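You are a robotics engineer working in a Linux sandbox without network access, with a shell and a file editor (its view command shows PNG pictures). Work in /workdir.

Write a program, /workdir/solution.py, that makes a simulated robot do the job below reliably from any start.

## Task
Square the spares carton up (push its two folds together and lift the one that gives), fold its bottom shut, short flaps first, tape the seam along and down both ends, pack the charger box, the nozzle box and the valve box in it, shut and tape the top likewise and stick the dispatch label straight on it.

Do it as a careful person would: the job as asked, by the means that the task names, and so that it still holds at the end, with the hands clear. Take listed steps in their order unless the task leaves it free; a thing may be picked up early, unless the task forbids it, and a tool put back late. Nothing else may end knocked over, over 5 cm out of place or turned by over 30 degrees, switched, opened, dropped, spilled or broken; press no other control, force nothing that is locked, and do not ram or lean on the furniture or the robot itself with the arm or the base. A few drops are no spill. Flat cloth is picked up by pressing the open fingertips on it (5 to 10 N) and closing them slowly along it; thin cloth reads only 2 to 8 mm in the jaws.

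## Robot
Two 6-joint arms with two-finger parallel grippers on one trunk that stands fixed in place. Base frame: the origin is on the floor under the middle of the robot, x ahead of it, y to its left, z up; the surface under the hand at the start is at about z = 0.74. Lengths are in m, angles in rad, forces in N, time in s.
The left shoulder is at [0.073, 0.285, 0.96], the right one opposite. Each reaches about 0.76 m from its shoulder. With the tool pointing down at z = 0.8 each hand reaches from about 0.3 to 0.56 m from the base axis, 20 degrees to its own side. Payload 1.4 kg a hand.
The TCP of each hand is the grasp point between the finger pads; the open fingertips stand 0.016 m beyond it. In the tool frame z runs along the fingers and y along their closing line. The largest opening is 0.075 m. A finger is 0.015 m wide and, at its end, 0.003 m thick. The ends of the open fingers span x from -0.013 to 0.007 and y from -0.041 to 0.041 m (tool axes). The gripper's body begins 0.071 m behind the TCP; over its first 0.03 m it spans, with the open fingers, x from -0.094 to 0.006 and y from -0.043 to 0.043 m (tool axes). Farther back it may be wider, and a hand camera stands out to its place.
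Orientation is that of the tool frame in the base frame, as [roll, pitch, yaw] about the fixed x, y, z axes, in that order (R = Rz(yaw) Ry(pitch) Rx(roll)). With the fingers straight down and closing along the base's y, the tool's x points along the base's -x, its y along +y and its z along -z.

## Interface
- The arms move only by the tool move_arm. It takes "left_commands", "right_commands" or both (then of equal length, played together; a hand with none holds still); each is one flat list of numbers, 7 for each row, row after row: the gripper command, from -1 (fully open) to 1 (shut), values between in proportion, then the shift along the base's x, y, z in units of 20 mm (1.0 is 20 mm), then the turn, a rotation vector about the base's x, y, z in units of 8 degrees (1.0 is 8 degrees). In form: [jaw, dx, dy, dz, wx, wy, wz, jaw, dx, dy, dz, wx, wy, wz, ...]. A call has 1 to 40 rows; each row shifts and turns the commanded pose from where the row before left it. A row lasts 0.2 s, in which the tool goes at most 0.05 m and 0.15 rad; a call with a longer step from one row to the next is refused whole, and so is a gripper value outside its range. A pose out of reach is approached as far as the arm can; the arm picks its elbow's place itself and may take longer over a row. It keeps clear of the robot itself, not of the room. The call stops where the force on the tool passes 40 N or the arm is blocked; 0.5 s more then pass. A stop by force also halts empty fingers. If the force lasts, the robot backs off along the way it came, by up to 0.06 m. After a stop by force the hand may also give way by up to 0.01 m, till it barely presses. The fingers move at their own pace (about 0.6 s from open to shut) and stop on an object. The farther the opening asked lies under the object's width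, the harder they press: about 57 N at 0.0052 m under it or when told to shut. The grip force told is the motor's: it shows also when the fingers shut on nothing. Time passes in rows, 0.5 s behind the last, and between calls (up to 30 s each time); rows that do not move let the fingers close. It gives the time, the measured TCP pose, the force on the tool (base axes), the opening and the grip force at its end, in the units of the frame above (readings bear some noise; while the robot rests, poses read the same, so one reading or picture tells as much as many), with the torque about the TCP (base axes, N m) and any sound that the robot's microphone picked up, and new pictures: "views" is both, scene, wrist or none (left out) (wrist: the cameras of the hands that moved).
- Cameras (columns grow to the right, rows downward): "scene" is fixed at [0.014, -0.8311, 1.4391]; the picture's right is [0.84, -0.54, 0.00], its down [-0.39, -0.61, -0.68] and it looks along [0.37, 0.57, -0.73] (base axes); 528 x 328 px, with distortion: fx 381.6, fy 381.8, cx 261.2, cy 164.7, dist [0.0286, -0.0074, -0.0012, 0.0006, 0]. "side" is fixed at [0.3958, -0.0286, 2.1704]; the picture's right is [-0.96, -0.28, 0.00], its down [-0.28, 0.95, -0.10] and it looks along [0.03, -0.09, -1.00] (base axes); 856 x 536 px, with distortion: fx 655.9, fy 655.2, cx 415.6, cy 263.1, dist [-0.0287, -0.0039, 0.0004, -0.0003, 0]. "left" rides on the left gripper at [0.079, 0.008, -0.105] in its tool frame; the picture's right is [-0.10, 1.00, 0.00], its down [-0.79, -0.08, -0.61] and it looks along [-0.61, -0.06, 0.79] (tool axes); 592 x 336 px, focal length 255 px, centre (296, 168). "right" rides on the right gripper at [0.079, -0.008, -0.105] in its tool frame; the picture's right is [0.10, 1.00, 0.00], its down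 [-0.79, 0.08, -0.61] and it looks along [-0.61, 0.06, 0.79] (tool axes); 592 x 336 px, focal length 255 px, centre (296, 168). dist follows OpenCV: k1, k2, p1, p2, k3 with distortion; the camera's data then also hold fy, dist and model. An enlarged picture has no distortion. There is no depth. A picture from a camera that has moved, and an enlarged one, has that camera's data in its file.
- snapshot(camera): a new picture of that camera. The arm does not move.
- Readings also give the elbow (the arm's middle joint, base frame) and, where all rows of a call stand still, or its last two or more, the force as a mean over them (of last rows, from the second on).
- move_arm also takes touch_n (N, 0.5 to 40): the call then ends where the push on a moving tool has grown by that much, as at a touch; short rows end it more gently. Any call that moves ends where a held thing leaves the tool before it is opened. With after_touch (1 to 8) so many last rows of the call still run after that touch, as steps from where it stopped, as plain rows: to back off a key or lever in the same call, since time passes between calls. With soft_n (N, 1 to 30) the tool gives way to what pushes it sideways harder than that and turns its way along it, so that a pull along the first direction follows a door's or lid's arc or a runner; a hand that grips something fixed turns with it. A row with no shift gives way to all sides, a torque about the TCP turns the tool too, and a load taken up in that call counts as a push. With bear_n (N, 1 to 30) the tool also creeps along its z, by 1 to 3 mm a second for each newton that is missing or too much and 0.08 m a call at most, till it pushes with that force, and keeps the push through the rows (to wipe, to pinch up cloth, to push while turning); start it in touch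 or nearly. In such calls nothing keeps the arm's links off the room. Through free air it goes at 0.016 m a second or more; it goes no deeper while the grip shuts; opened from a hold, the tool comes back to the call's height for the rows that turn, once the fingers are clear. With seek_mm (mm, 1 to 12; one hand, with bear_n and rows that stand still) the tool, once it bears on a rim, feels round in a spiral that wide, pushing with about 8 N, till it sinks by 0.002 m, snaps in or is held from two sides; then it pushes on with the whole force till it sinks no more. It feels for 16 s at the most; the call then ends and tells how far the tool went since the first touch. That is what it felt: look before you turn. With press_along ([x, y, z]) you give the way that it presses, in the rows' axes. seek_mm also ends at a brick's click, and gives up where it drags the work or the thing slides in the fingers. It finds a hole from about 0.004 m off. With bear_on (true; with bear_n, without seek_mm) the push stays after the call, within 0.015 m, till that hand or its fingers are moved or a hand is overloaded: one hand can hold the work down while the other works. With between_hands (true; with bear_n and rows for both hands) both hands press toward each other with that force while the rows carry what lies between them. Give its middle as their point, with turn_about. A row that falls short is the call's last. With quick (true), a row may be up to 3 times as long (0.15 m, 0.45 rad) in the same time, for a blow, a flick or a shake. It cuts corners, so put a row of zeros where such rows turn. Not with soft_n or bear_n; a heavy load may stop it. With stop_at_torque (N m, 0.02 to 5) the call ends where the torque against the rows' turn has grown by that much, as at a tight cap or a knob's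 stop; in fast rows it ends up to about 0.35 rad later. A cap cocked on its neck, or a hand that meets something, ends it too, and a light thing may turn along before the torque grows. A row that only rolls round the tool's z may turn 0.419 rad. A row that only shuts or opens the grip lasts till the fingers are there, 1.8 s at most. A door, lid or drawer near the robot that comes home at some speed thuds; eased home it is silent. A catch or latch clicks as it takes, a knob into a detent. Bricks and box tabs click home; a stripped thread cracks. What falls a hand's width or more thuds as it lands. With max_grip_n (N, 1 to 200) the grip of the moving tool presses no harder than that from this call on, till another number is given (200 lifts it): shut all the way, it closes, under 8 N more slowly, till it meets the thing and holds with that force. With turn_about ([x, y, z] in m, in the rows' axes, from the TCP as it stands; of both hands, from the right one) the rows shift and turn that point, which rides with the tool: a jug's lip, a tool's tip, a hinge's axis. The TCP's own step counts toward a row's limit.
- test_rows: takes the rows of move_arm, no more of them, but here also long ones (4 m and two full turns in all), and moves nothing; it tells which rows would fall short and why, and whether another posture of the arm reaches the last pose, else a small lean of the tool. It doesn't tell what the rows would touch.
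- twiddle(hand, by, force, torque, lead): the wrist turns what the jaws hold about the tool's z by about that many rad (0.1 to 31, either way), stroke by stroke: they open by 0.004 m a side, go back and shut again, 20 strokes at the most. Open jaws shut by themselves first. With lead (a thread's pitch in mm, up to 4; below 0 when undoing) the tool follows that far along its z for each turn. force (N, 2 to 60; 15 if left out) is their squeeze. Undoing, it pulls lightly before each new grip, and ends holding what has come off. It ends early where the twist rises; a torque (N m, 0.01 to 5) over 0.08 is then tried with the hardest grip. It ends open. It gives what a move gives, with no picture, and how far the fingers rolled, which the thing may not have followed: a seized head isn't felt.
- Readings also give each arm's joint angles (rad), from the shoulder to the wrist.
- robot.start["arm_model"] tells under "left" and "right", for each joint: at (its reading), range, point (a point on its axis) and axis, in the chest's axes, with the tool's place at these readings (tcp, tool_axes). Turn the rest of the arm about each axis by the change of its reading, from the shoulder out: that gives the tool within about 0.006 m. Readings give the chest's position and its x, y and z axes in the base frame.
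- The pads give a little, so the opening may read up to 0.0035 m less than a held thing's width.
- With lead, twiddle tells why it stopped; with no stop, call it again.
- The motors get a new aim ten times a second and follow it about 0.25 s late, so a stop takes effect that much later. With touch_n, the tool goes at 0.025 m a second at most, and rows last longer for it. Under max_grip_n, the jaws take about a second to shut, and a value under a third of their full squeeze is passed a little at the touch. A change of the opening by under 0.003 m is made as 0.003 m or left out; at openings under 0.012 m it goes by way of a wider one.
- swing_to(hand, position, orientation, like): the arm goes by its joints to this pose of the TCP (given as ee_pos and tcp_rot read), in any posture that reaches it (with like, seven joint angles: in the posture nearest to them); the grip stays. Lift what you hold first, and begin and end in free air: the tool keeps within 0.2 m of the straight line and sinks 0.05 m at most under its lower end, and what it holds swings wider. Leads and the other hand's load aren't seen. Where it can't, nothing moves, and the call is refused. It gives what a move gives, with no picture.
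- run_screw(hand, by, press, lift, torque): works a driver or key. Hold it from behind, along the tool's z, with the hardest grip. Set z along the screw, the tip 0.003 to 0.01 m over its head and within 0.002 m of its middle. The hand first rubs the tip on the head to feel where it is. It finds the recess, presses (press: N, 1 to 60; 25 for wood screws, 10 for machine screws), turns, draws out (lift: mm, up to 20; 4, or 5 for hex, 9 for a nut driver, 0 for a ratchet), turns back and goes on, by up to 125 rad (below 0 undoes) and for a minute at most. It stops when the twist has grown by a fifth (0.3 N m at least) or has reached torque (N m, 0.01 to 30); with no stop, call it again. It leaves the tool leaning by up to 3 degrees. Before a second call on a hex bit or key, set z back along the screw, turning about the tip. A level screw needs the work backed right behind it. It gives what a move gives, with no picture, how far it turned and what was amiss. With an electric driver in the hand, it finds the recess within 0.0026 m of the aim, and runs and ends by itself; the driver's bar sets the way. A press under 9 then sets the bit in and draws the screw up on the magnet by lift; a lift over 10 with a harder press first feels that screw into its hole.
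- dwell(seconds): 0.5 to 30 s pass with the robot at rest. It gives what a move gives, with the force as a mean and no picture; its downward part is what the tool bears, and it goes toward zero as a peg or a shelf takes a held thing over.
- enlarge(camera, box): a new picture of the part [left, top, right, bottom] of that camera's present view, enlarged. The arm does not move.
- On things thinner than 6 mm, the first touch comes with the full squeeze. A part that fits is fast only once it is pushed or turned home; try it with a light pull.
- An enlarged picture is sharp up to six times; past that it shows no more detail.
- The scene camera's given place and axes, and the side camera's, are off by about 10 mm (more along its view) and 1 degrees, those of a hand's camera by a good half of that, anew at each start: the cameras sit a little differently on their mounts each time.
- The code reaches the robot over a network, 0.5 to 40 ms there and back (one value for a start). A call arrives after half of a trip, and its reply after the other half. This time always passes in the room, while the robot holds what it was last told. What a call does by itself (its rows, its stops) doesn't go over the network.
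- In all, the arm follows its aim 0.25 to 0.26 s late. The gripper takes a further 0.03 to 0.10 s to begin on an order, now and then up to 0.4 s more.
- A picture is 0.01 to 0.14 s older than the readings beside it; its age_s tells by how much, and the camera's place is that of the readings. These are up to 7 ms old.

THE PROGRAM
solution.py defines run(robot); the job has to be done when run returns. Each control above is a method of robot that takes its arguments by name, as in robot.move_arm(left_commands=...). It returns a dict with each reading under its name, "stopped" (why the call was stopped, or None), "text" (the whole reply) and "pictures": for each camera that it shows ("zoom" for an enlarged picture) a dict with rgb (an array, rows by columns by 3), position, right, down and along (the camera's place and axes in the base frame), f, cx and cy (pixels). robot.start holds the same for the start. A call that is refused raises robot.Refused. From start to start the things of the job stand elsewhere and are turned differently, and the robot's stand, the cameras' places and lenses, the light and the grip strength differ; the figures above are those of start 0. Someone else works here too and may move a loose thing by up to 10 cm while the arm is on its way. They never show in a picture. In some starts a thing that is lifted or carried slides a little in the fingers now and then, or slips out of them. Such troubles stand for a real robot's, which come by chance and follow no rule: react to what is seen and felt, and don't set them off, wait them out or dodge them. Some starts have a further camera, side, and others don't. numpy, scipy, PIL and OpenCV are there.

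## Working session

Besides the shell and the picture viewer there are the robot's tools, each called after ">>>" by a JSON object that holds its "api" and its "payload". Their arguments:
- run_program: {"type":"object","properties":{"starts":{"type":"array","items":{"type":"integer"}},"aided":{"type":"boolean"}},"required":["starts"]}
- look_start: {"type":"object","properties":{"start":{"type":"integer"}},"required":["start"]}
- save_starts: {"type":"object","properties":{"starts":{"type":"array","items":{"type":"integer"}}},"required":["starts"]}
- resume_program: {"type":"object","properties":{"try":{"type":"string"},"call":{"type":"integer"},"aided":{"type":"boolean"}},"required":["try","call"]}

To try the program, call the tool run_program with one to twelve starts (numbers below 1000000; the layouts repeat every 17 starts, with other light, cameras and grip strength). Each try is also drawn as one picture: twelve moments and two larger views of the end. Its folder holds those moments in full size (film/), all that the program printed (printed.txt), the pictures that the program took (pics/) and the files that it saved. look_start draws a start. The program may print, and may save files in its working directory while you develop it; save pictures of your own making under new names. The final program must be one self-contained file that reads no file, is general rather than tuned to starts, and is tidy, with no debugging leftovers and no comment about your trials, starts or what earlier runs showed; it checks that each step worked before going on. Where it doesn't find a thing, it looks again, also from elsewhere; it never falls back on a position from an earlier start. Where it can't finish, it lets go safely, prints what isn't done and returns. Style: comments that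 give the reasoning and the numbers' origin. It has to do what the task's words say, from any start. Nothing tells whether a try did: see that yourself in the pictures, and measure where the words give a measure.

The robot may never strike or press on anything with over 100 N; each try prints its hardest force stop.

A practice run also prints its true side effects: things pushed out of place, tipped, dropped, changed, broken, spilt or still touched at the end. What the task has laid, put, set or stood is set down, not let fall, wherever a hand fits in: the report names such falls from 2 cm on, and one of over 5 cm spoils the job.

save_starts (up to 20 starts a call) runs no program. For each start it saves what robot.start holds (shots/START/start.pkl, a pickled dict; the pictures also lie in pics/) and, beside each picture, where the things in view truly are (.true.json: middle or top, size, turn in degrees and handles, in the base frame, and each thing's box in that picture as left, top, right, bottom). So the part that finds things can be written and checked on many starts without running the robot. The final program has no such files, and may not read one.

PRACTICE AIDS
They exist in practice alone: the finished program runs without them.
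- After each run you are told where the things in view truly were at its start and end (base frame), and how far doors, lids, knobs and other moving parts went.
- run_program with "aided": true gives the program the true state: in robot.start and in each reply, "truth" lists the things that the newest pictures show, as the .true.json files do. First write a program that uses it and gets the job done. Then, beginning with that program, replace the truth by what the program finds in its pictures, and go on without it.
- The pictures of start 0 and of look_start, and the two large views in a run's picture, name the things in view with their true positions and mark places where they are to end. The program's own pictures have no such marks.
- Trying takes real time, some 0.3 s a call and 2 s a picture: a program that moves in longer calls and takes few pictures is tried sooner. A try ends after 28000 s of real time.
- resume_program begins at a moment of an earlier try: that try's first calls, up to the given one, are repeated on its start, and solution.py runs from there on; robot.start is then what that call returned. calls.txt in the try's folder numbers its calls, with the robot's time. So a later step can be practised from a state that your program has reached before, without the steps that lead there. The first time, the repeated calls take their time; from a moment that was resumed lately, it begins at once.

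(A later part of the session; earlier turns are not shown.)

View /workdir/pics/a.png

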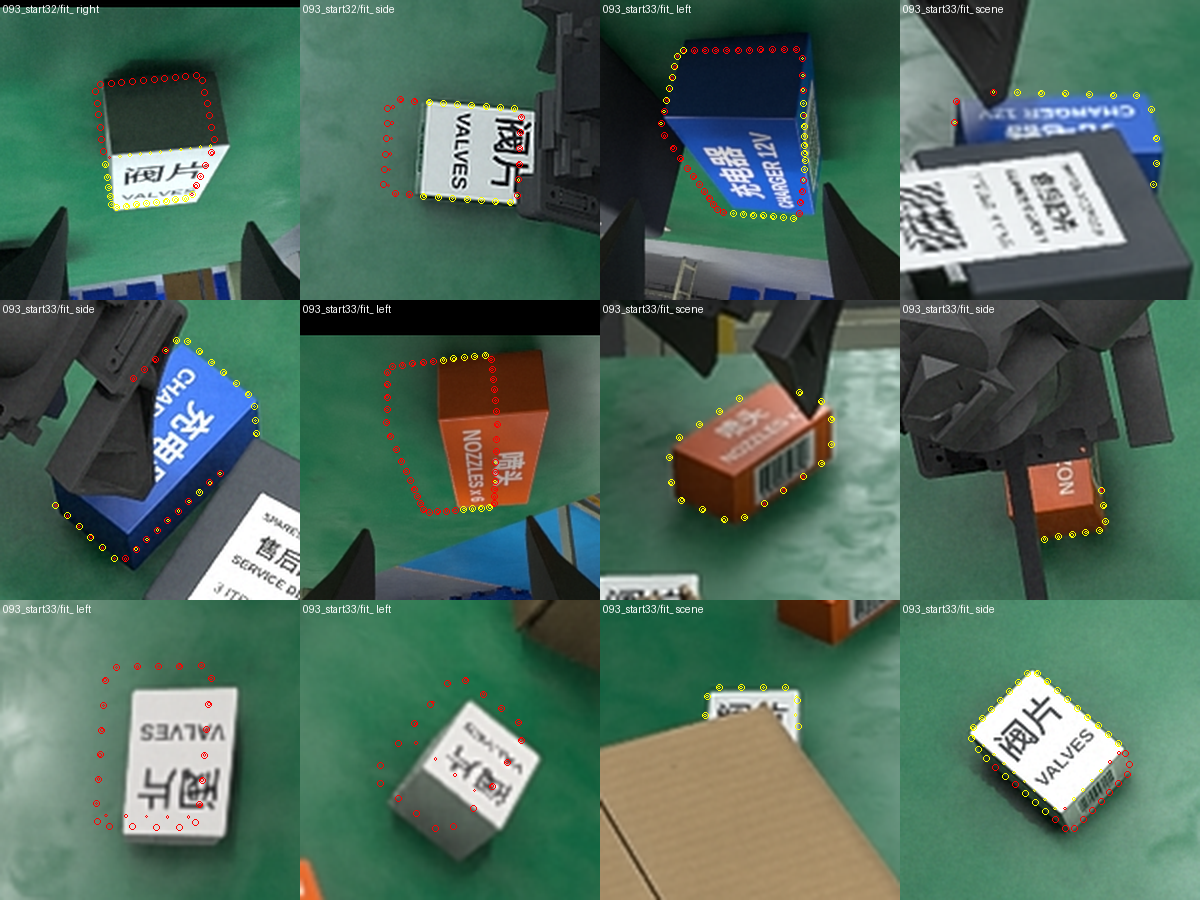

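```bash
cd /workdir; cat dev/ed.py; grep -n "glance(\|refit(" src/*.py | cut -c1-170; sed -n '/def grip_gun/,/def take_gun/p' src/h_tape.py
```

```text
def sub(p,*pairs):
    p='/workdir/'+(p if '/' in p else 'src/'+[f for f in sorted(__import__('os').listdir('/workdir/src')) if f.startswith(p)][0]); s=open(p).read()
    for a,b in zip(pairs[::2],pairs[1::2]):
        assert s.count(a)==1,(p,s.count(a),a); s=s.replace(a,b)
    open(p,'w').write(s)
def cut(p,a,b,new):
    """replace from a up to b (or the end)"""
    p='/workdir/src/'+[f for f in sorted(__import__('os').listdir('/workdir/src')) if f.startswith(p)][0]; s=open(p).read()
    i=s.index(a); j=s.index(b,i+1) if b else len(s); open(p,'w').write(s[:i]+new+s[j:])
src/e_look.py:250:    def refit(self, name, views, *variants, **spread):
src/e_look.py:291:    def glance(self, target, *hands):
src/e_look.py:298:            if not self.refit(name, views) and name == target:
src/e_look.py:332:                    own = [name for name in own if not self.refit(name, views)]
src/f_square.py:28:            if self.refit("carton", views, *variants, shear=give) and (count > 1 or self.carton.lying or not any(map(self.hidden.get, LONGS))):
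src/f_square.py:199:        self.glance("carton", *HANDS)
src/f_square.py:281:        self.glance("carton", "left")
src/g_flaps.py:97:        self.glance("carton", *HANDS)
src/g_flaps.py:135:        self.glance("carton", hand)
src/g_flaps.py:282:        self.glance("carton", "left")
src/g_flaps.py:286:        self.glance("carton", "left")
src/h_tape.py:57:        self.glance("gun", "right")
src/h_tape.py:251:            self.refit("carton", views)
src/i_pack.py:69:        self.glance("carton", *HANDS)
src/i_pack.py:151:        self.glance(name, hand)
src/i_pack.py:214:        self.glance("carton", hand)
src/j_label.py:93:        self.refit("feeder", views + self.zooms(middle, 0.3))
src/j_label.py:104:        self.glance("feeder", "left")
src/j_label.py:127:        self.glance("carton", "right")
src/j_label.py:203:        self.glance("carton", *HANDS)
src/j_label.py:212:        self.refit("carton", views)
src/k_falls.py:73:        self.glance(name, hand)
    def grip_gun(self, grasp):
        def way(distance):
            return holding(grasp, *lying_gun(self.things["gun"]), 0.06).back(distance)

        self.travel("right", way(0.07))
        self.glance("gun", "right")
        self.keep_home()
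        self.gun_left = None
        self.rig.move(speed=0.06, right=way(0.03))
        self.rig.trim("right")
        self.rig.move(speed=0.05, right=way(0))
        if not 0.017 < self.rig.grip("right", 0) < 0.027:
            raise Trouble("the gun's handle was missed")

    def leave_gun(self, values):
        arm = self.arms["right"]
        arm.let_go()
        self.things["gun"], self.taken = values, None
        self.rig.move(right=arm.here())
        self.rig.grip("right", 0.06)
        self.rig.move(right=arm.here().back(0.07))
        self.refresh("gun")
        self.keep_home()

    def shift_gun(self, goal):
        """Slide the gun over the table to another place, or as far toward it as one grasp allows."""
        def toward(share):
            return dict(self.things["gun"], **moved(self.things["gun"], share * apart(self.things["gun"], goal)))

        over = turn(X, 180 * bool(self.things["gun"].get("rest")))      # it may have fallen onto its other side
        grasps = [(cost, new_grasp(at + over @ Z * 0.002, over @ tool)) for cost, at, tool in SHIFTING]
        (grasp, share), ease = self.choose(lambda grasp, share: min(self.gun_ease(grasp, toward(part)) for part in (0, share / 2, share)),
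                                           [(cost + 2.5 * (1 - share), grasp, share) for cost, grasp in grasps for share in (1, 0.6, 0.35)])
        self.note("shifting", grasp["at"][0], grasp["tool"][:, 2], share, ease, truth=False)
        self.require(ease, "shift the gun")
        self.grip_gun(grasp)
        self.rig.move(speed=0.06, swivel=20, right=[holding(grasp, *lying_gun(toward(part * share))) for part in (0.33, 0.67, 1)])
        self.leave_gun(toward(share))

    def gun_place(self, sideways):
        """The nearest place, by one of these steps to the left, from which the gun can be taken for taping; and how well."""
        def score(goal):
            sweep = [b.corners() for f in (0.5, 1) for b in obstacle("gun", moved(first, f * apart(first, goal)))]
            return min(self.gun_ease(TAPING, goal), self.room(np.vstack(sweep), "gun") / 0.03, (self.on_table(vec(goal["x"], goal["y"])) - 0.1) / 0.05)

        first = self.things["gun"]
        (goal,), ease = self.choose(score, [(2 * np.hypot(dx, dy) + abs(twist) / 150, moved(first, (dx, dy, twist)))
                                            for dx in (0, -0.04, -0.08, -0.12) for dy in sideways for twist in range(-20, 61, 10)])
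        self.note("shift gun", np.array([goal[k] - first[k] for k in NEAR_SPREAD]), ease, truth=False)
        return goal, ease

    def clear_gun(self):
        """The gun goes to 0.66 m on the right: clear of the flat carton and a hand, and still well on the table."""
        step = -0.66 - self.things["gun"]["y"]
        if step < -0.03:
            self.shift_gun(self.gun_place([step])[0])
        return step < -0.03

    def ready_gun(self):
        """Where the wrist cannot roll or reach as far as the taping grip needs, the gun is first shifted on the table."""
        self.park("left")
        self.refresh("gun")
        for enough in (0.3, 0, -0.2, -0.4):
            if self.things["gun"].get("rest"):
                raise Trouble("the gun has fallen over")
            if self.gun_ease(TAPING, self.things["gun"]) < enough:
                goal, ease = self.gun_place((-0.04, 0, 0.04))
                self.shift_gun(goal if ease > 0 or not self.gun_home else self.gun_home)

    def tidy_gun(self):
        """Slide the gun back to where it belongs."""
        self.refresh("gun")
        self.keep_home()
        off = apart(self.things["gun"], self.gun_home)
        self.gun_tidy = norm(off[:2]) < 0.02 and abs(off[2]) < 10
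        if not self.gun_tidy:
            self.shift_gun(self.gun_home)

    def take_gun(self):
```

```bash
cd /workdir; cat src/h_tape.py; dev/G 093_start33 470 512 200
```

```text
# ---------------------------------------------------------------------------------------------
# Taping
# ---------------------------------------------------------------------------------------------

GUN_MIDDLE, GUN_WEIGHT = vec(0.015, 0, 0), 5.4
# For taping the gun is held near its middle, with the camera toward the nose; only so can the wrist take it over both ends.
TAPING = new_grasp(vec(-0.049, 0.0175, 0.002), np.eye(3))
# For sliding it over the table, the hand is rather the other way round, and may lean to reach farther: (cost, place on the handle, tool axes).
SHIFTING = [(abs(aside) / 30 + abs(slant - 25) / 60 + 4 * abs(along + 0.08) + 0.4 * (facing > 0), vec(along, 0.0175, 0),
             turn(X, aside) @ frame(vec(sin(slant), 0, cos(slant)), X * facing))
            for along in (-0.06, -0.08, -0.11, -0.135) for slant in (-45, -30, -15, 0, 15, 25, 35) for aside in range(-20, 21, 10) for facing in (-1, 1)]
# The roller's way from the right end over the top to the left end. Each station gives its middle's place (to the left of the
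# top's middle, and above it), the gun's lean (0: nose down, 90: nose back along the seam), and the push (to the left, down).
# Tape sticks where the roller presses with 3 N. At 35 degrees back from a face, the blade cuts it.
END = LENGTH / 2 + BOARD + ROLLER_RADIUS
BEFORE = (-END - 0.03, -0.05, -12, 0, 0)
UP_THE_END = [(-END, -0.05, -12, 1, 0), (-END, -0.05, -12, 6.5, 0), (-END, -0.03, -9, 6.5, 0), (-END, -0.018, -5, 6, 0), (-END, -0.009, -2, 6, 0),
              (-END, -0.009, -2, 0.5, 0), (-END, 0.02, 2, 0, 0), (-0.114, 0.02, 5, 0, 0), (-0.114, 0.012, 5, 0, 1),
              *[(s, 0.012, 8, 0, 7.5) for s in (-0.114, -0.09, -0.06, -0.03)]]
DOWN_THE_END = [*[(s, 0.012, lean, 0, 7.5) for s, lean in ((-0.01, 18), (0.01, 28), (0.03, 38), (0.05, 47), (0.07, 55), (0.09, 62), (0.104, 66), (0.114, 68))],
                (0.114, 0.012, 68, 0, 0.5), (END + 0.006, 0.016, 70, 0, 0), (END + 0.006, -0.008, 70, 0, 0), (END, -0.008, 70, -1, 0), (END, -0.008, 70, -6.5, 0),
                (END, -0.03, 67, -6.5, 0), (END, -0.057, 64, -6.5, 0)]
CUTTING = [(END, -0.057, lean, -4, 0) for lean in (55, 47, 41, 35)]


class Taper(Folder):
    """Works the tape gun with the right hand."""

    def carry_gun(self, grasp):
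        arm, (origin, axes) = self.arms["right"], held(grasp)
        self.grasp = grasp
        arm.cargo = np.c_[origin + GUN_SPHERES[:, :3] @ axes.T, GUN_SPHERES[:, 3]]
        arm.weight, arm.weight_at, arm.point = GUN_WEIGHT, origin + axes @ GUN_MIDDLE, origin + axes @ ROLLER

    def station(self, along, height, lean, ahead, down):
        carton = self.carton
        axes = turn(carton.w, -lean) @ np.column_stack([-Z, -carton.u, carton.w])
        return holding(self.grasp, carton.top - carton.u * along + Z * height - axes @ ROLLER, axes, 0, -carton.u * ahead - Z * down)

    def gun_ease(self, grasp, values):
        origin, axes = lying_gun(values)
        way = holding(grasp, origin, axes, 0.06)
        return self.comfort("right", [way.back(0.07), way], "gun", touched=[Block(origin + axes @ ROLL, axes, (0.1, 0.1, 0.05))])

    def keep_home(self):
        """The gun belongs where it lay before the robot touched it; if someone else has moved it since, that place moves along."""
        now = self.things["gun"]
        self.gun_home, self.gun_left = moved(self.gun_home or now, apart(self.gun_left or now, now)), now

    def grip_gun(self, grasp):
        def way(distance):
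            return holding(grasp, *lying_gun(self.things["gun"]), 0.06).back(distance)

        self.travel("right", way(0.07))
        self.glance("gun", "right")
        self.keep_home()
        self.gun_left = None
        self.rig.move(speed=0.06, right=way(0.03))
        self.rig.trim("right")
        self.rig.move(speed=0.05, right=way(0))
        if not 0.017 < self.rig.grip("right", 0) < 0.027:
            raise Trouble("the gun's handle was missed")

    def leave_gun(self, values):
        arm = self.arms["right"]
        arm.let_go()
        self.things["gun"], self.taken = values, None
        self.rig.move(right=arm.here())
        self.rig.grip("right", 0.06)
        self.rig.move(right=arm.here().back(0.07))
        self.refresh("gun")
        self.keep_home()

    def shift_gun(self, goal):
        """Slide the gun over the table to another place, or as far toward it as one grasp allows."""
        def toward(share):
            return dict(self.things["gun"], **moved(self.things["gun"], share * apart(self.things["gun"], goal)))

        over = turn(X, 180 * bool(self.things["gun"].get("rest")))      # it may have fallen onto its other side
        grasps = [(cost, new_grasp(at + over @ Z * 0.002, over @ tool)) for cost, at, tool in SHIFTING]
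        (grasp, share), ease = self.choose(lambda grasp, share: min(self.gun_ease(grasp, toward(part)) for part in (0, share / 2, share)),
                                           [(cost + 2.5 * (1 - share), grasp, share) for cost, grasp in grasps for share in (1, 0.6, 0.35)])
        self.note("shifting", grasp["at"][0], grasp["tool"][:, 2], share, ease, truth=False)
        self.require(ease, "shift the gun")
        self.grip_gun(grasp)
        self.rig.move(speed=0.06, swivel=20, right=[holding(grasp, *lying_gun(toward(part * share))) for part in (0.33, 0.67, 1)])
        self.leave_gun(toward(share))

    def gun_place(self, sideways):
        """The nearest place, by one of these steps to the left, from which the gun can be taken for taping; and how well."""
        def score(goal):
            sweep = [b.corners() for f in (0.5, 1) for b in obstacle("gun", moved(first, f * apart(first, goal)))]
            return min(self.gun_ease(TAPING, goal), self.room(np.vstack(sweep), "gun") / 0.03, (self.on_table(vec(goal["x"], goal["y"])) - 0.1) / 0.05)

        first = self.things["gun"]
        (goal,), ease = self.choose(score, [(2 * np.hypot(dx, dy) + abs(twist) / 150, moved(first, (dx, dy, twist)))
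                                            for dx in (0, -0.04, -0.08, -0.12) for dy in sideways for twist in range(-20, 61, 10)])
        self.note("shift gun", np.array([goal[k] - first[k] for k in NEAR_SPREAD]), ease, truth=False)
        return goal, ease

    def clear_gun(self):
        """The gun goes to 0.66 m on the right: clear of the flat carton and a hand, and still well on the table."""
        step = -0.66 - self.things["gun"]["y"]
        if step < -0.03:
            self.shift_gun(self.gun_place([step])[0])
        return step < -0.03

    def ready_gun(self):
        """Where the wrist cannot roll or reach as far as the taping grip needs, the gun is first shifted on the table."""
        self.park("left")
        self.refresh("gun")
        for enough in (0.3, 0, -0.2, -0.4):
            if self.things["gun"].get("rest"):
                raise Trouble("the gun has fallen over")
            if self.gun_ease(TAPING, self.things["gun"]) < enough:
                goal, ease = self.gun_place((-0.04, 0, 0.04))
                self.shift_gun(goal if ease > 0 or not self.gun_home else self.gun_home)

    def tidy_gun(self):
        """Slide the gun back to where it belongs."""
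        self.refresh("gun")
        self.keep_home()
        off = apart(self.things["gun"], self.gun_home)
        self.gun_tidy = norm(off[:2]) < 0.02 and abs(off[2]) < 10
        if not self.gun_tidy:
            self.shift_gun(self.gun_home)

    def take_gun(self):
        self.grip_gun(TAPING)
        self.taken = "gun", "right", self.things.pop("gun"), None
        self.carry_gun(TAPING)
        self.rig.move(speed=0.06, right=self.arms["right"].here().shifted(Z * 0.07))

    def see_gun(self):
        self.carry_gun(self.see_held("right", self.grasp, gun_parts))

    def return_gun(self):
        origin, axes = lying_gun(self.taken[2])
        self.travel("right", holding(self.grasp, origin + Z * 0.07, axes))
        self.see_gun()
        self.rig.move(speed=0.06, right=holding(self.grasp, origin + Z * 0.012, axes))
        self.rig.trim("right")
        self.rig.move(speed=0.03, right=holding(self.grasp, origin - Z * 0.003, axes))
        self.leave_gun(self.taken[2])

    def roll(self, stations):
        """Take the roller through stations, while the left hand bears down on the carton and takes half of the sideways push.
        Where the roller presses, it shows how far the face lies from where it was thought; the later stations allow for that.
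        Friction and the tape's pull hold the roller back, so its aim is moved on by as much as it stays behind."""
        (left, right), lead = self.arms.values(), np.zeros(3)
        for station in stations:
            way = self.station(*station)
            free = np.array([d for d, force in zip((self.carton.u, Z), station[3:]) if not force])
            lead = lead @ free.T @ free
            for _ in range(4):
                self.rig.move(speed=0.04, swivel=20, right=Way(way.p + self.felt_off + lead, way.R, 0, right.bearable(way.push)),
                              left=left.here(push=left.bearable(vec(*-way.push[:2] / 2, -10))))
                miss = right.miss() + lead
                face = unit(way.push) * (miss @ unit(way.push)) if norm(way.push) > 5 else np.zeros(3)
                self.felt_off = np.clip(self.felt_off + face, -0.015, 0.015)
                if max(norm(free @ miss), norm(face)) < 0.004:
                    break
                lead = np.clip(lead - 0.7 * miss @ free.T @ free, -0.025, 0.025)
            self.note(" .", np.array(station), *[np.round(vec(-self.carton.u @ m, self.carton.w @ m, m[2]) * 1e3) for m in (miss, self.felt_off)], _, truth=False)
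            if norm(miss) > 0.025 or norm(left.miss()) > 0.03 or not right.holds():
                raise Trouble("the roller is off its way")

    def feel_top(self):
        """The height of the top for the laden hand, by a touch with the roller beside the seam."""
        right, way = self.arms["right"], self.station(-0.095, 0.012, 0, 0, 0).shifted(-0.06 * self.carton.w)
        self.travel("right", way.shifted(Z * 0.04))
        self.see_gun()
        way = self.station(-0.095, 0.012, 0, 0, 0).shifted(-0.06 * self.carton.w)
        self.rig.move(speed=0.05, right=[way, Way(way.p, way.R, 0, -5 * Z)], wait=0.2)
        self.felt_off = Z * np.clip(right.miss()[2], -0.015, 0.015)
        self.note("top", self.felt_off, truth=False)
        self.rig.move(right=[way, way.shifted(Z * 0.04)])

    def anchor(self, ways):
        """The left hand's shut fingertips on the far flap, out of the way of the gun as the right hand takes these waypoints."""
        carton = self.carton

        def way(place, R):
            return tip_at(carton.top + carton.axes @ vec(*place, 0.004), R, 0, -7 * Z)

        options = [(cost + extra, place, R) for cost, R in hand_options(carton.yaw - 33, 58, -30, (10, 8, 15))
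                   for extra, place in ((0, (-0.07, 0.062)), (0.1, (-0.095, 0.062)), (0.25, (-0.098, 0.072)))]
        best, ease = self.choose(lambda *o: self.comfort("left", [way(*o)] * len(ways), "carton", touched=carton.blocks(), beside=ways), options)
        self.note("anchor", best[0], wrap(bearing(best[1][:, 2]) - carton.yaw), ease, truth=False)
        return way(*best)

    def tape(self):
        """Tape the seam in one stroke: up the right end, along the top and down the left end."""
        left, right = self.arms.values()
        self.straighten(11 if self.carton.sealed else 7)
        self.ready_gun()
        try:
            self.carry_gun(TAPING)      # for planning only
            self.hold_shut(self.station(*UP_THE_END[-1]))
        finally:
            right.let_go()
        self.take_gun()
        self.feel_top()
        self.travel("right", self.station(*BEFORE))
        self.see_gun()
        self.rig.move(right=self.station(*BEFORE))
        self.rig.trim("right")
        self.roll(UP_THE_END)
        self.note("up")
        anchor = self.anchor([self.station(*s) for s in DOWN_THE_END + CUTTING])
        self.rig.move(left=[left.here(), left.here().shifted(Z * 0.03), anchor.shifted(Z * 0.03), anchor.shifted(0), anchor])
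        self.note("anchored")
        self.felt_off *= Z
        self.roll(DOWN_THE_END)
        self.rig.heard = ""
        for station in CUTTING:
            if "snap" not in self.rig.heard:
                self.roll([station])
        self.rig.move(speed=0.06, right=[right.here(), right.here().shifted(-0.025 * self.carton.u)])
        self.rig.move(left=[left.here(), left.here().shifted(Z * 0.05)])
        self.note("taped")
        self.park("left")
        self.return_gun()

    def tape_seen(self, views):
        """How much redder than the card beside it the seam looks at best: at points along the top, and down each end.
        It is NaN where no view shows it."""
        carton = self.carton
        spots = [(carton.top + carton.u * s, Z) for s in np.arange(-0.11, 0.111, 0.01)] \
            + [(carton.top + side * carton.u * (LENGTH / 2 + BOARD) - Z * depth, side * carton.u) for side in (-1, 1) for depth in (0.015, 0.025, 0.035)]
        points, normals = map(np.array, zip(*spots))
        best = np.full(len(points), np.nan)
        for view in views:
            view.screens = self.blocks("carton")
            redness = cv2.GaussianBlur(np.log((view.rgb[..., 0] + 10.0) / (view.rgb[..., 2] + 10.0)), (0, 0), 1)
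            for side in (-1, 1):
                pairs = points[:, None] + vec(0.008, 0.05)[:, None] * side * carton.w
                seen = view.sees(pairs).all(1) & ((unit(view.pose()[0] - points) * normals).sum(1) > 0.25)
                best = np.fmax(best, np.where(seen, sample(redness, view.project(pairs)) @ vec(1, -1), np.nan))
        return best

    def is_taped(self):
        """Whether the long flaps are down, and tape shows all along the seam and 35 mm down both ends."""
        views = []
        for count in (1, 3):
            for hand, arm in self.arms.items():
                outward = self.carton.u * arm.side
                views += self.zooms(self.carton.centre, 0.25) + self.look(hand, self.carton.centre + outward * 0.1, 0.3, count, (25, 40, 55), outward)
            self.refit("carton", views)
            redder = self.tape_seen(views)
            self.note("tape", " ".join("%.0f" % (10 * v) for v in redder), truth=False)
            if (redder > 0.18).all():       # tape gives 0.3 to 0.7, bare card under 0.1
                break
        return not (redder <= 0.18).any() and min(self.carton.values[name] for name in LONGS) > 80

    def seal(self):
        """Tape the seam; if that leaves a gap, the next strip will go over this one."""
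        self.tape()
        if not self.is_taped():
            raise Trouble("the tape has gaps")
        self.taped += 1
473 held slid [2 -1 -6] turned [-0 -1 -1] (0.62 153) | vs truth [3 4 -1]
477   [-0.136 -0.05 -12 1 0 ] [1 3 1] [0 0 1] 1 | l [-2 8 -2] [0 -1 -11] r [2 2 5] [-1 1 -1]
479   [-0.136 -0.05 -12 6.5 0 ] [1 1 -1] [6 0 1] 1 | l [-1 8 -2] [1 -4 -11] r [1 2 2] [-2 6 -2]
480   [-0.136 -0.03 -9 6.5 0 ] [2 -3 -2] [8 0 1] 0 | l [-2 9 -2] [1 -4 -11] r [-3 1 1] [-1 6 0]
483   [-0.136 -0.018 -5 6 0 ] [0 -3 1] [12 0 1] 2 | l [-5 12 -2] [2 -4 -11] r [-3 -1 -2] [-2 6 1]
485   [-0.136 -0.009 -2 6 0 ] [-1 1 3] [13 0 1] 1 | l [-5 13 -2] [2 -5 -11] r [1 0 4] [-2 6 -1]
488   [-0.136 -0.009 -2 0.5 0 ] [-8 5 -1] [13 0 1] 2 | l [-4 10 -2] [0 -1 -11] r [7 -5 7] [-1 1 -1]
491   [-0.136 0.02 2 0 0 ] [-1 -2 -2] [13 0 1] 2 | l [-3 10 -3] [0 -1 -11]
492   [-0.114 0.02 5 0 0 ] [1 -1 1] [13 0 1] 0 | l [-3 10 -2] [0 -1 -11]
493   [-0.114 0.012 5 0 1 ] [-4 1 4] [13 0 1] 0 | l [-3 9 -2] [0 -1 -11] r [4 -5 4] [0 1 -1]
494   [-0.114 0.012 8 0 7.5 ] [-1 -2 0] [13 0 1] 0 | l [-2 8 -2] [0 -1 -11] r [0 -4 0] [0 1 -7]
496   [-0.09 0.012 8 0 7.5 ] [-3 -4 -0] [13 0 1] 1 | l [-2 8 -2] [0 -1 -11] r [1 -13 0] [1 2 -8]
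497   [-0.06 0.012 8 0 7.5 ] [-1 -3 -0] [13 0 0] 0 | l [-2 8 -2] [0 -1 -11] r [1 -11 0] [1 2 -9]
498   [-0.03 0.012 8 0 7.5 ] [-0 -3 -0] [13 0 0] 0 | l [-2 8 -2] [0 -1 -11] r [1 -10 0] [1 1 -8]
499 up | sh 88 b 90,91,90,90 t 1.2,-,1.8,1 0.329,-0.240,0.876 yaw -67 | l [-2 8 -2] [0 -1 -11] r [1 -10 0] [1 1 -8]
499 anchor (-0.095, 0.062) -33.0 0.411 | l [-2 8 -2] [0 -1 -11] r [1 -10 0] [1 1 -8]
500  ['left (row 5: the arm would meet the other arm; short by 0.014 m and 0.0 rad)']
500 trouble: an arm fell short ['tape:2213', 'move:457', 'play:414', 'fell_short:425']
507  ['heard: snap']
510 held slid [2 -2 -5] turned [-0 -0 -2] (0.69 179) | vs truth [3 5 4]
```

```bash
cd /workdir; sed -n '/^class Rig/,$p' src/b_arm.py; sed -n '/def hold_shut/,$p' src/g_flaps.py; dev/G 093_start33 440 473 200
```

```text
class Rig:
    """Moves both arms along true poses, and finds ways round obstacles."""

    def __init__(self, robot):
        self.robot = robot
        self.arms = {name: Arm(name) for name in HANDS}
        self.heard = ""
        self.random = np.random.default_rng(0)
        self.read(robot.start)
        self.restart(False)

    def read(self, reply):
        for name, arm in self.arms.items():
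            if name + "_ee_pos" in reply:
                R = Rotation.from_euler("xyz", reply[name + "_tcp_rot"]).as_matrix()
                arm.q = arm.solve(np.array(reply[name + "_ee_pos"]), R)[0]
                arm.width = reply[name + "_gripper_width"]

    def restart(self, stopped):
        """At the start and after a stop, both hands' commands begin from the measured poses.
        But an arm that was pushing springs back before it is read, so its command is only known roughly."""
        for arm in self.arms.values():
            arm.aim, arm.command = arm.q, arm.chain(arm.q)[:2]
            arm.drift, arm.bias, arm.push, arm.unsure = np.zeros(6), np.zeros(6), np.zeros(3), stopped

    def call(self, control, **arguments):
        try:
            reply = getattr(self.robot, control)(**arguments)
        except self.robot.Refused as refusal:
            raise Trouble(f"{control} was refused: {refusal}")
        self.read(reply)
        self.heard += reply["text"]
        return reply

    def play(self, tracks, **options):
        """Send tracks of (joints, opening, push), one sample for each 0.2 s, as rows of move_arm."""
        count = len(next(iter(tracks.values())))
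        rows, pushes = {name: [] for name in tracks}, []
        for i in range(count):
            steps = {}
            for name, track in tracks.items():
                arm = self.arms[name]
                q, arm.jaw, push = track[i]
                before, arm.command = arm.command, arm.command_for(q, push)
                steps[name] = arm.command[0] - before[0], rotvec(arm.command[1] @ before[1].T)
            # A row may go 0.05 m and 0.15 rad; its units are 20 mm and 8 degrees.
            parts = int(max(max(norm(d) / 0.049, norm(r) / 0.148) for d, r in steps.values())) + 1
            for name, (d, r) in steps.items():
                rows[name] += [[1 - 2 * self.arms[name].jaw / OPEN, *(d / parts / 0.02), *(r / parts / np.radians(8))]] * parts
            pushes += [{name: self.arms[name].push for name in tracks}] * parts
            if i == count - 1 or len(pushes) > 35:
                reply = self.call("move_arm", **{n + "_commands": np.ravel(r).tolist() for n, r in rows.items()}, **options)
                if reply["stopped"]:
                    self.restart(True)
                    raise Trouble("a move was stopped: " + reply["stopped"])
                short = re.search(r"out of reach[^(]*\(row (\d+)", reply["text"])
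                if short:
                    self.fell_short(pushes[int(short[1]) - 1])
                rows, pushes = {name: [] for name in tracks}, []

    def fell_short(self, pushes):
        """A row that falls short is its call's last, and leaves the command about where the arm got to."""
        short = max(norm(self.arms[name].miss()) for name in pushes)
        for name, push in pushes.items():
            arm = self.arms[name]
            arm.aim, arm.unsure = arm.q, True
            arm.command = arm.command_for(arm.q, push)
        if short > 0.02:
            raise Trouble("an arm fell short")

    def settle(self, name):
        """Rows only shift the command; where that is not known for sure, a swing to the present pose sets it anew."""
        arm = self.arms[name]
        if arm.unsure:
            q = arm.q
            p, R = arm.chain(q + arm.sag(q))[:2]
            with suppress(Trouble):
                self.call("swing_to", hand=name, position=p.tolist(), orientation=Rotation.from_matrix(R).as_euler("xyz").tolist(), like=np.insert(q, 2, 0).tolist())
                arm.aim, arm.command, arm.push, arm.unsure = q, (p, R), np.zeros(3), False

    def move(self, speed=0.1, swivel=35, rate=20, wait=0, **ways):
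        """Straight moves through waypoints (left=..., right=...), the hands keeping step with each other."""
        ways = {name: way if isinstance(way, list) else [way] for name, way in ways.items()}
        last = {name: arm.here(arm.jaw, arm.push) for name, arm in self.arms.items()}
        tracks = {name: [] for name in ways}
        for i in range(max(map(len, ways.values()))):
            legs = {name: (last[name], way[min(i, len(way) - 1)]) for name, way in ways.items()}
            seconds = max(max(norm(b.p - a.p) / speed, np.degrees(norm(rotvec(b.R @ a.R.T))) / swivel, norm(b.push - a.push) / rate)
                          for a, b in legs.values())
            count = int(seconds / 0.2 - 1e-6) + 1
            for name, (a, b) in legs.items():
                arm, jaw = self.arms[name], a.jaw if b.jaw is None else b.jaw
                for f in np.arange(1, count + 1) / count:
                    q = arm.posture(Way(a.p + f * (b.p - a.p), matrix(f * rotvec(b.R @ a.R.T)) @ a.R))
                    tracks[name].append((q, jaw, a.push + f * (b.push - a.push)))
                last[name] = Way(b.p, b.R, jaw, b.push)
        # The spheres are about 10 mm fatter than the arms.
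        gap = sphere_gap(*[arm.spheres(np.array([arm.aim] + [q for q, _, _ in tracks.get(name, [])])) for name, arm in self.arms.items()])
        if gap.min() < min(gap[0] - 0.003, -0.012):
            raise Trouble("the arms would meet")
        self.play({name: track + track[-1:] * round(wait / 0.2) for name, track in tracks.items()})

    def grip(self, name, opening, force=200):
        """Work the jaws of a hand that stands still; gives the opening reached."""
        arm = self.arms[name]
        self.play({name: [(arm.aim, opening, arm.push)] * 4}, max_grip_n=force)
        return arm.width

    def trim(self, *names):
        """Take out what friction has left of the error, before fine work near this pose."""
        for name in names:
            arm = self.arms[name]
            short = arm.aim - arm.q
            # A joint that has to go back must first cross its friction band.
            back = (np.abs(short) > 0.004) & (short * arm.drift < 0)
            arm.drift[back] = np.sign(short[back])
            arm.bias += short * np.where(back, 0.5, 1)
        self.play({name: [(self.arms[name].aim, self.arms[name].jaw, self.arms[name].push)] for name in names})

    def clearance(self, name, q, blocks, opening=None, touched=None):
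        """Least gap, for a stack of postures, to the table, the blocks, the arm's own links and the other arm.
        For work on the blocks in touched, the fingers' last 3 cm may touch those and the table, the rest may
        brush them, and the other arm is left out."""
        arm = self.arms[name]
        body = spheres = arm.spheres(q, opening)
        gaps = [block.gap(spheres[..., 3:, :]).min(-1) for block in blocks] + [sphere_gap(spheres[..., 15:, :], spheres[..., :9, :])]
        if touched is None:
            gaps.append(sphere_gap(spheres, self.arms[HANDS[name == "left"]].spheres()))
        else:
            body = np.delete(spheres, 15 + np.flatnonzero(hand_spheres(0)[:, 2] > TIP - 0.04), axis=-2)
            gaps += [block.gap(body).min(-1) + 0.006 for block in touched]
        return np.min(gaps + [(body[..., 2] - body[..., 3]).min(-1) - TABLE], axis=0)

    def way_out(self, name, q, blocks, opening):
        """A posture with more room that can be reached from q by a short straight shift which comes no nearer to anything."""
        arm = self.arms[name]
        gap, (p, R, _) = self.clearance(name, q, blocks, opening), arm.true(q)
        if gap > MARGIN:
            return q
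        shifts = [0.06 * unit(d) for d in [-R[:, 2], *(np.array(list(np.ndindex(3, 3, 3))) - 1)] if d.any()]
        ends, spare = map(np.array, zip(*[arm.joints(Way(p + shift, R)) for shift in shifts]))
        lines = np.linspace(q, ends, 9)[1:]
        gaps = self.clearance(name, lines, blocks, opening)
        merit = np.minimum(gaps, MARGIN + 0.004) + 2 * np.minimum(np.minimum.accumulate(gaps) - gap, 0) - 0.0005 * np.arange(8)[:, None]
        merit = np.where(arm.ease(lines) >= min(arm.ease(q), 0.05), merit, -1) - (spare < 0)
        return lines[np.unravel_index(merit.argmax(), merit.shape)] if merit.max() > gap else q

    def route(self, name, ends, blocks, opening):
        """Joint postures from one end to the other that keep the margin; nearer only where the ends are, or if there is no other way."""
        arm, margin = self.arms[name], MARGIN
        end_gap = self.clearance(name, ends, blocks, opening)

        def free(a, b):
            q = np.linspace(a, b, int(np.abs(b - a).max() / 0.04) + 2)
            wanted = (end_gap - 0.004 + 0.06 * np.abs(q[:, None] - ends).max(-1)).min(-1)
            return (self.clearance(name, q, blocks, opening) >= np.minimum(wanted, margin)).all()

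        if free(*ends):
            return list(ends)
        # Two trees of postures grow from the ends till they meet; then corners are cut.
        trees = [[(q, None)] for q in ends]
        for i in range(2400):
            tree, facing, margin = trees[i % 2], trees[1 - i % 2], MARGIN - 0.01 * (i // 800)
            about = tree[self.random.integers(len(tree))][0] if self.random.random() < 0.5 else ends[i % 2]
            target = np.clip(about + self.random.normal(0, self.random.choice([0.08, 0.2, 0.5, 1.0]), 6), *RANGE.T)
            near = min(tree, key=lambda node: norm(node[0] - target))
            q = near[0] + (target - near[0]) * min(1, 0.6 / norm(target - near[0]))
            if arm.ease(q) < min(0.1, arm.ease(near[0])) or not free(near[0], q):
                continue
            tree.append((q, near))
            met = min(facing, key=lambda node: norm(node[0] - q))
            if free(q, met[0]):
                break
        else:
            raise Trouble(f"no free way for the {name} arm")
        path = []
        for node in (tree[-1], met)[::1 - 2 * (i % 2)]:
            path.reverse()
            while node:
                path.append(node[0])
                node = node[1]
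        for _ in range(60):
            if len(path) > 2:
                i, j = np.sort(self.random.choice(len(path) - 1, 2, replace=False))
                a, b = (path[k] + (path[k + 1] - path[k]) * self.random.random() for k in (i, j))
                if free(a, b):
                    path[i + 1:j + 1] = [a, b]
        return path

    def travel(self, name, goal, blocks, jaw=None, pace=1.0):
        """Go through free air to a waypoint or a posture."""
        arm = self.arms[name]
        self.settle(name)
        if isinstance(goal, Way):
            goal, jaw = arm.posture(goal), goal.jaw if jaw is None else jaw
        jaw = arm.jaw if jaw is None else jaw
        opening = max(jaw, arm.width)
        ends = np.array([self.way_out(name, q, blocks, opening) for q in (arm.aim, goal)])
        track = []
        # 0.2 m/s and 0.65 rad/s stay within what a row allows; near things it goes at under half of that.
        # The arm trails its command, so it waits at each corner, and takes 0.6 s to come to rest at the end.
        for path, share, rest, width in (([arm.aim, ends[0]], 0.45, 1, arm.jaw), (self.route(name, ends, blocks, opening), pace, 2, jaw), ([ends[1], goal], 0.45, 3, jaw)):
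            dense = np.vstack([np.linspace(a, b, 20) for a, b in zip(path, path[1:])])
            p, R = arm.chain(dense)[:2]
            seconds = np.r_[0, np.cumsum(np.maximum(norm(np.diff(p, axis=0)) / 0.2, norm(rotvec(R[1:] @ np.swapaxes(R[:-1], 1, 2))) / 0.65))] / share
            times = np.linspace(0, seconds[-1], int(seconds[-1] / 0.2) + 2)[1:]
            if seconds[-1] > 1e-6:
                track += [(q, width) for q in [*np.column_stack([np.interp(times, seconds, c) for c in dense.T]), *[path[-1]] * rest]]
        arm.bias = np.zeros(6)
        self.play({name: [(q, width, np.zeros(3)) for q, width in track + [(goal, jaw)]]})
        arm.unsure |= norm(arm.miss()) > 0.011       # more than friction accounts for
        if norm(arm.miss()) > 0.025:
            raise Trouble(f"the {name} hand did not arrive")
    def hold_shut(self, beside):
        """The left hand's open fingertips come down astride the seam, shut both long flaps and keep them so.
        It leaves room for the right hand to come to the waypoint beside."""
        def stages():
            first = min(self.carton.values[name] for name in LONGS)
            return [self.carton.but(**dict.fromkeys(LONGS, angle)) for angle in np.linspace(first, 90, 5)[[0, 0, 1, 2, 3, 4]]]

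        def path(turns):
            ways = []
            for i, (carton, R) in enumerate(zip(stages(), turns)):
                hinge, out, _ = carton.flap("far")
                jaw = np.clip(WIDTH + 0.13 * out @ carton.w, 0.05, OPEN)
                height = hinge[2] + out[2] * (WIDTH - jaw) / 2 / -(out @ carton.w) + 0.007 + 0.03 * (i == 0)
                ways.append(tip_at(vec(*carton.centre[:2], height) - carton.u * 0.07, R, jaw, -Z * (0, 1, 4, 6, 8, 11)[i]))
            return ways

        options = [(tilt / 300, pointing(self.carton.yaw + off, tilt)) for off in (0, 8) for tilt in range(25, 66, 5)]
        turns, ease = self.plan_turns("left", path, options, stages(), [self.arms["right"].here(0)] * 5 + [beside])
        self.note("plan hold", *dict.fromkeys("%d/%d" % (wrap(bearing(R[:, 2]) - self.carton.yaw), np.degrees(np.arccos(-R[2, 2]))) for R in turns), ease, truth=False)
        self.require(ease, "hold the flaps shut")
        self.travel("left", path(turns)[0])
        self.glance("carton", "left")
        self.rig.trim("left")
        self.press(left=path(turns)[1:])
        self.things["carton"] = stages()[-1].values
        self.glance("carton", "left")
        if self.arms["left"].tip()[2] > self.carton.top[2] + 0.012:
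            raise Trouble("the long flaps are not shut")
440   | sh 88 b 89,91,55,55 t 1.2,-,1,1.7 0.330,-0.240,0.876 yaw -67 | l [0 4 -1] [0 -1 -1]
442   | sh 88 b 89,91,68,66 t 1.2,-,1.2,1.5 0.330,-0.240,0.876 yaw -67 | l [0 5 -5] [0 0 -3]
445   | sh 88 b 89,91,78,78 t 1.2,-,1.2,1.4 0.330,-0.240,0.876 yaw -67 | l [0 7 -8] [0 -1 -3]
447   | sh 88 b 90,91,81,81 t 1.2,-,1.2,1.4 0.330,-0.240,0.876 yaw -67 | l [0 8 -2] [0 -1 -6]
449   | sh 88 b 90,91,90,90 t 1.2,-,1.3,1.4 0.330,-0.240,0.876 yaw -67 | l [-1 8 -2] [0 -1 -9]
452 glance carton 89 89 near 88 far 92 x 0.412 y -0.209 yaw -67 shear 87 (0.60 196) | sh 88 b 90,91,90,90 t 1.2,-,1.3,1.4 0.330,-0.240,0.876 yaw -67
457 glance gun x 0.492 y -0.479 yaw 46 (0.60 110) | gun 1,3,1(0.60 110)
466 held slid [2 -1 -5] turned [-0 -0 -1] (0.41 100) | vs truth [4 3 -3]
467 top [0 0 0.001] | l [-1 8 -2] [0 -1 -9] r [5 -2 1] [-1 -1 -5]
473 held slid [2 -1 -6] turned [-0 -1 -1] (0.62 153) | vs truth [3 4 -1]
```

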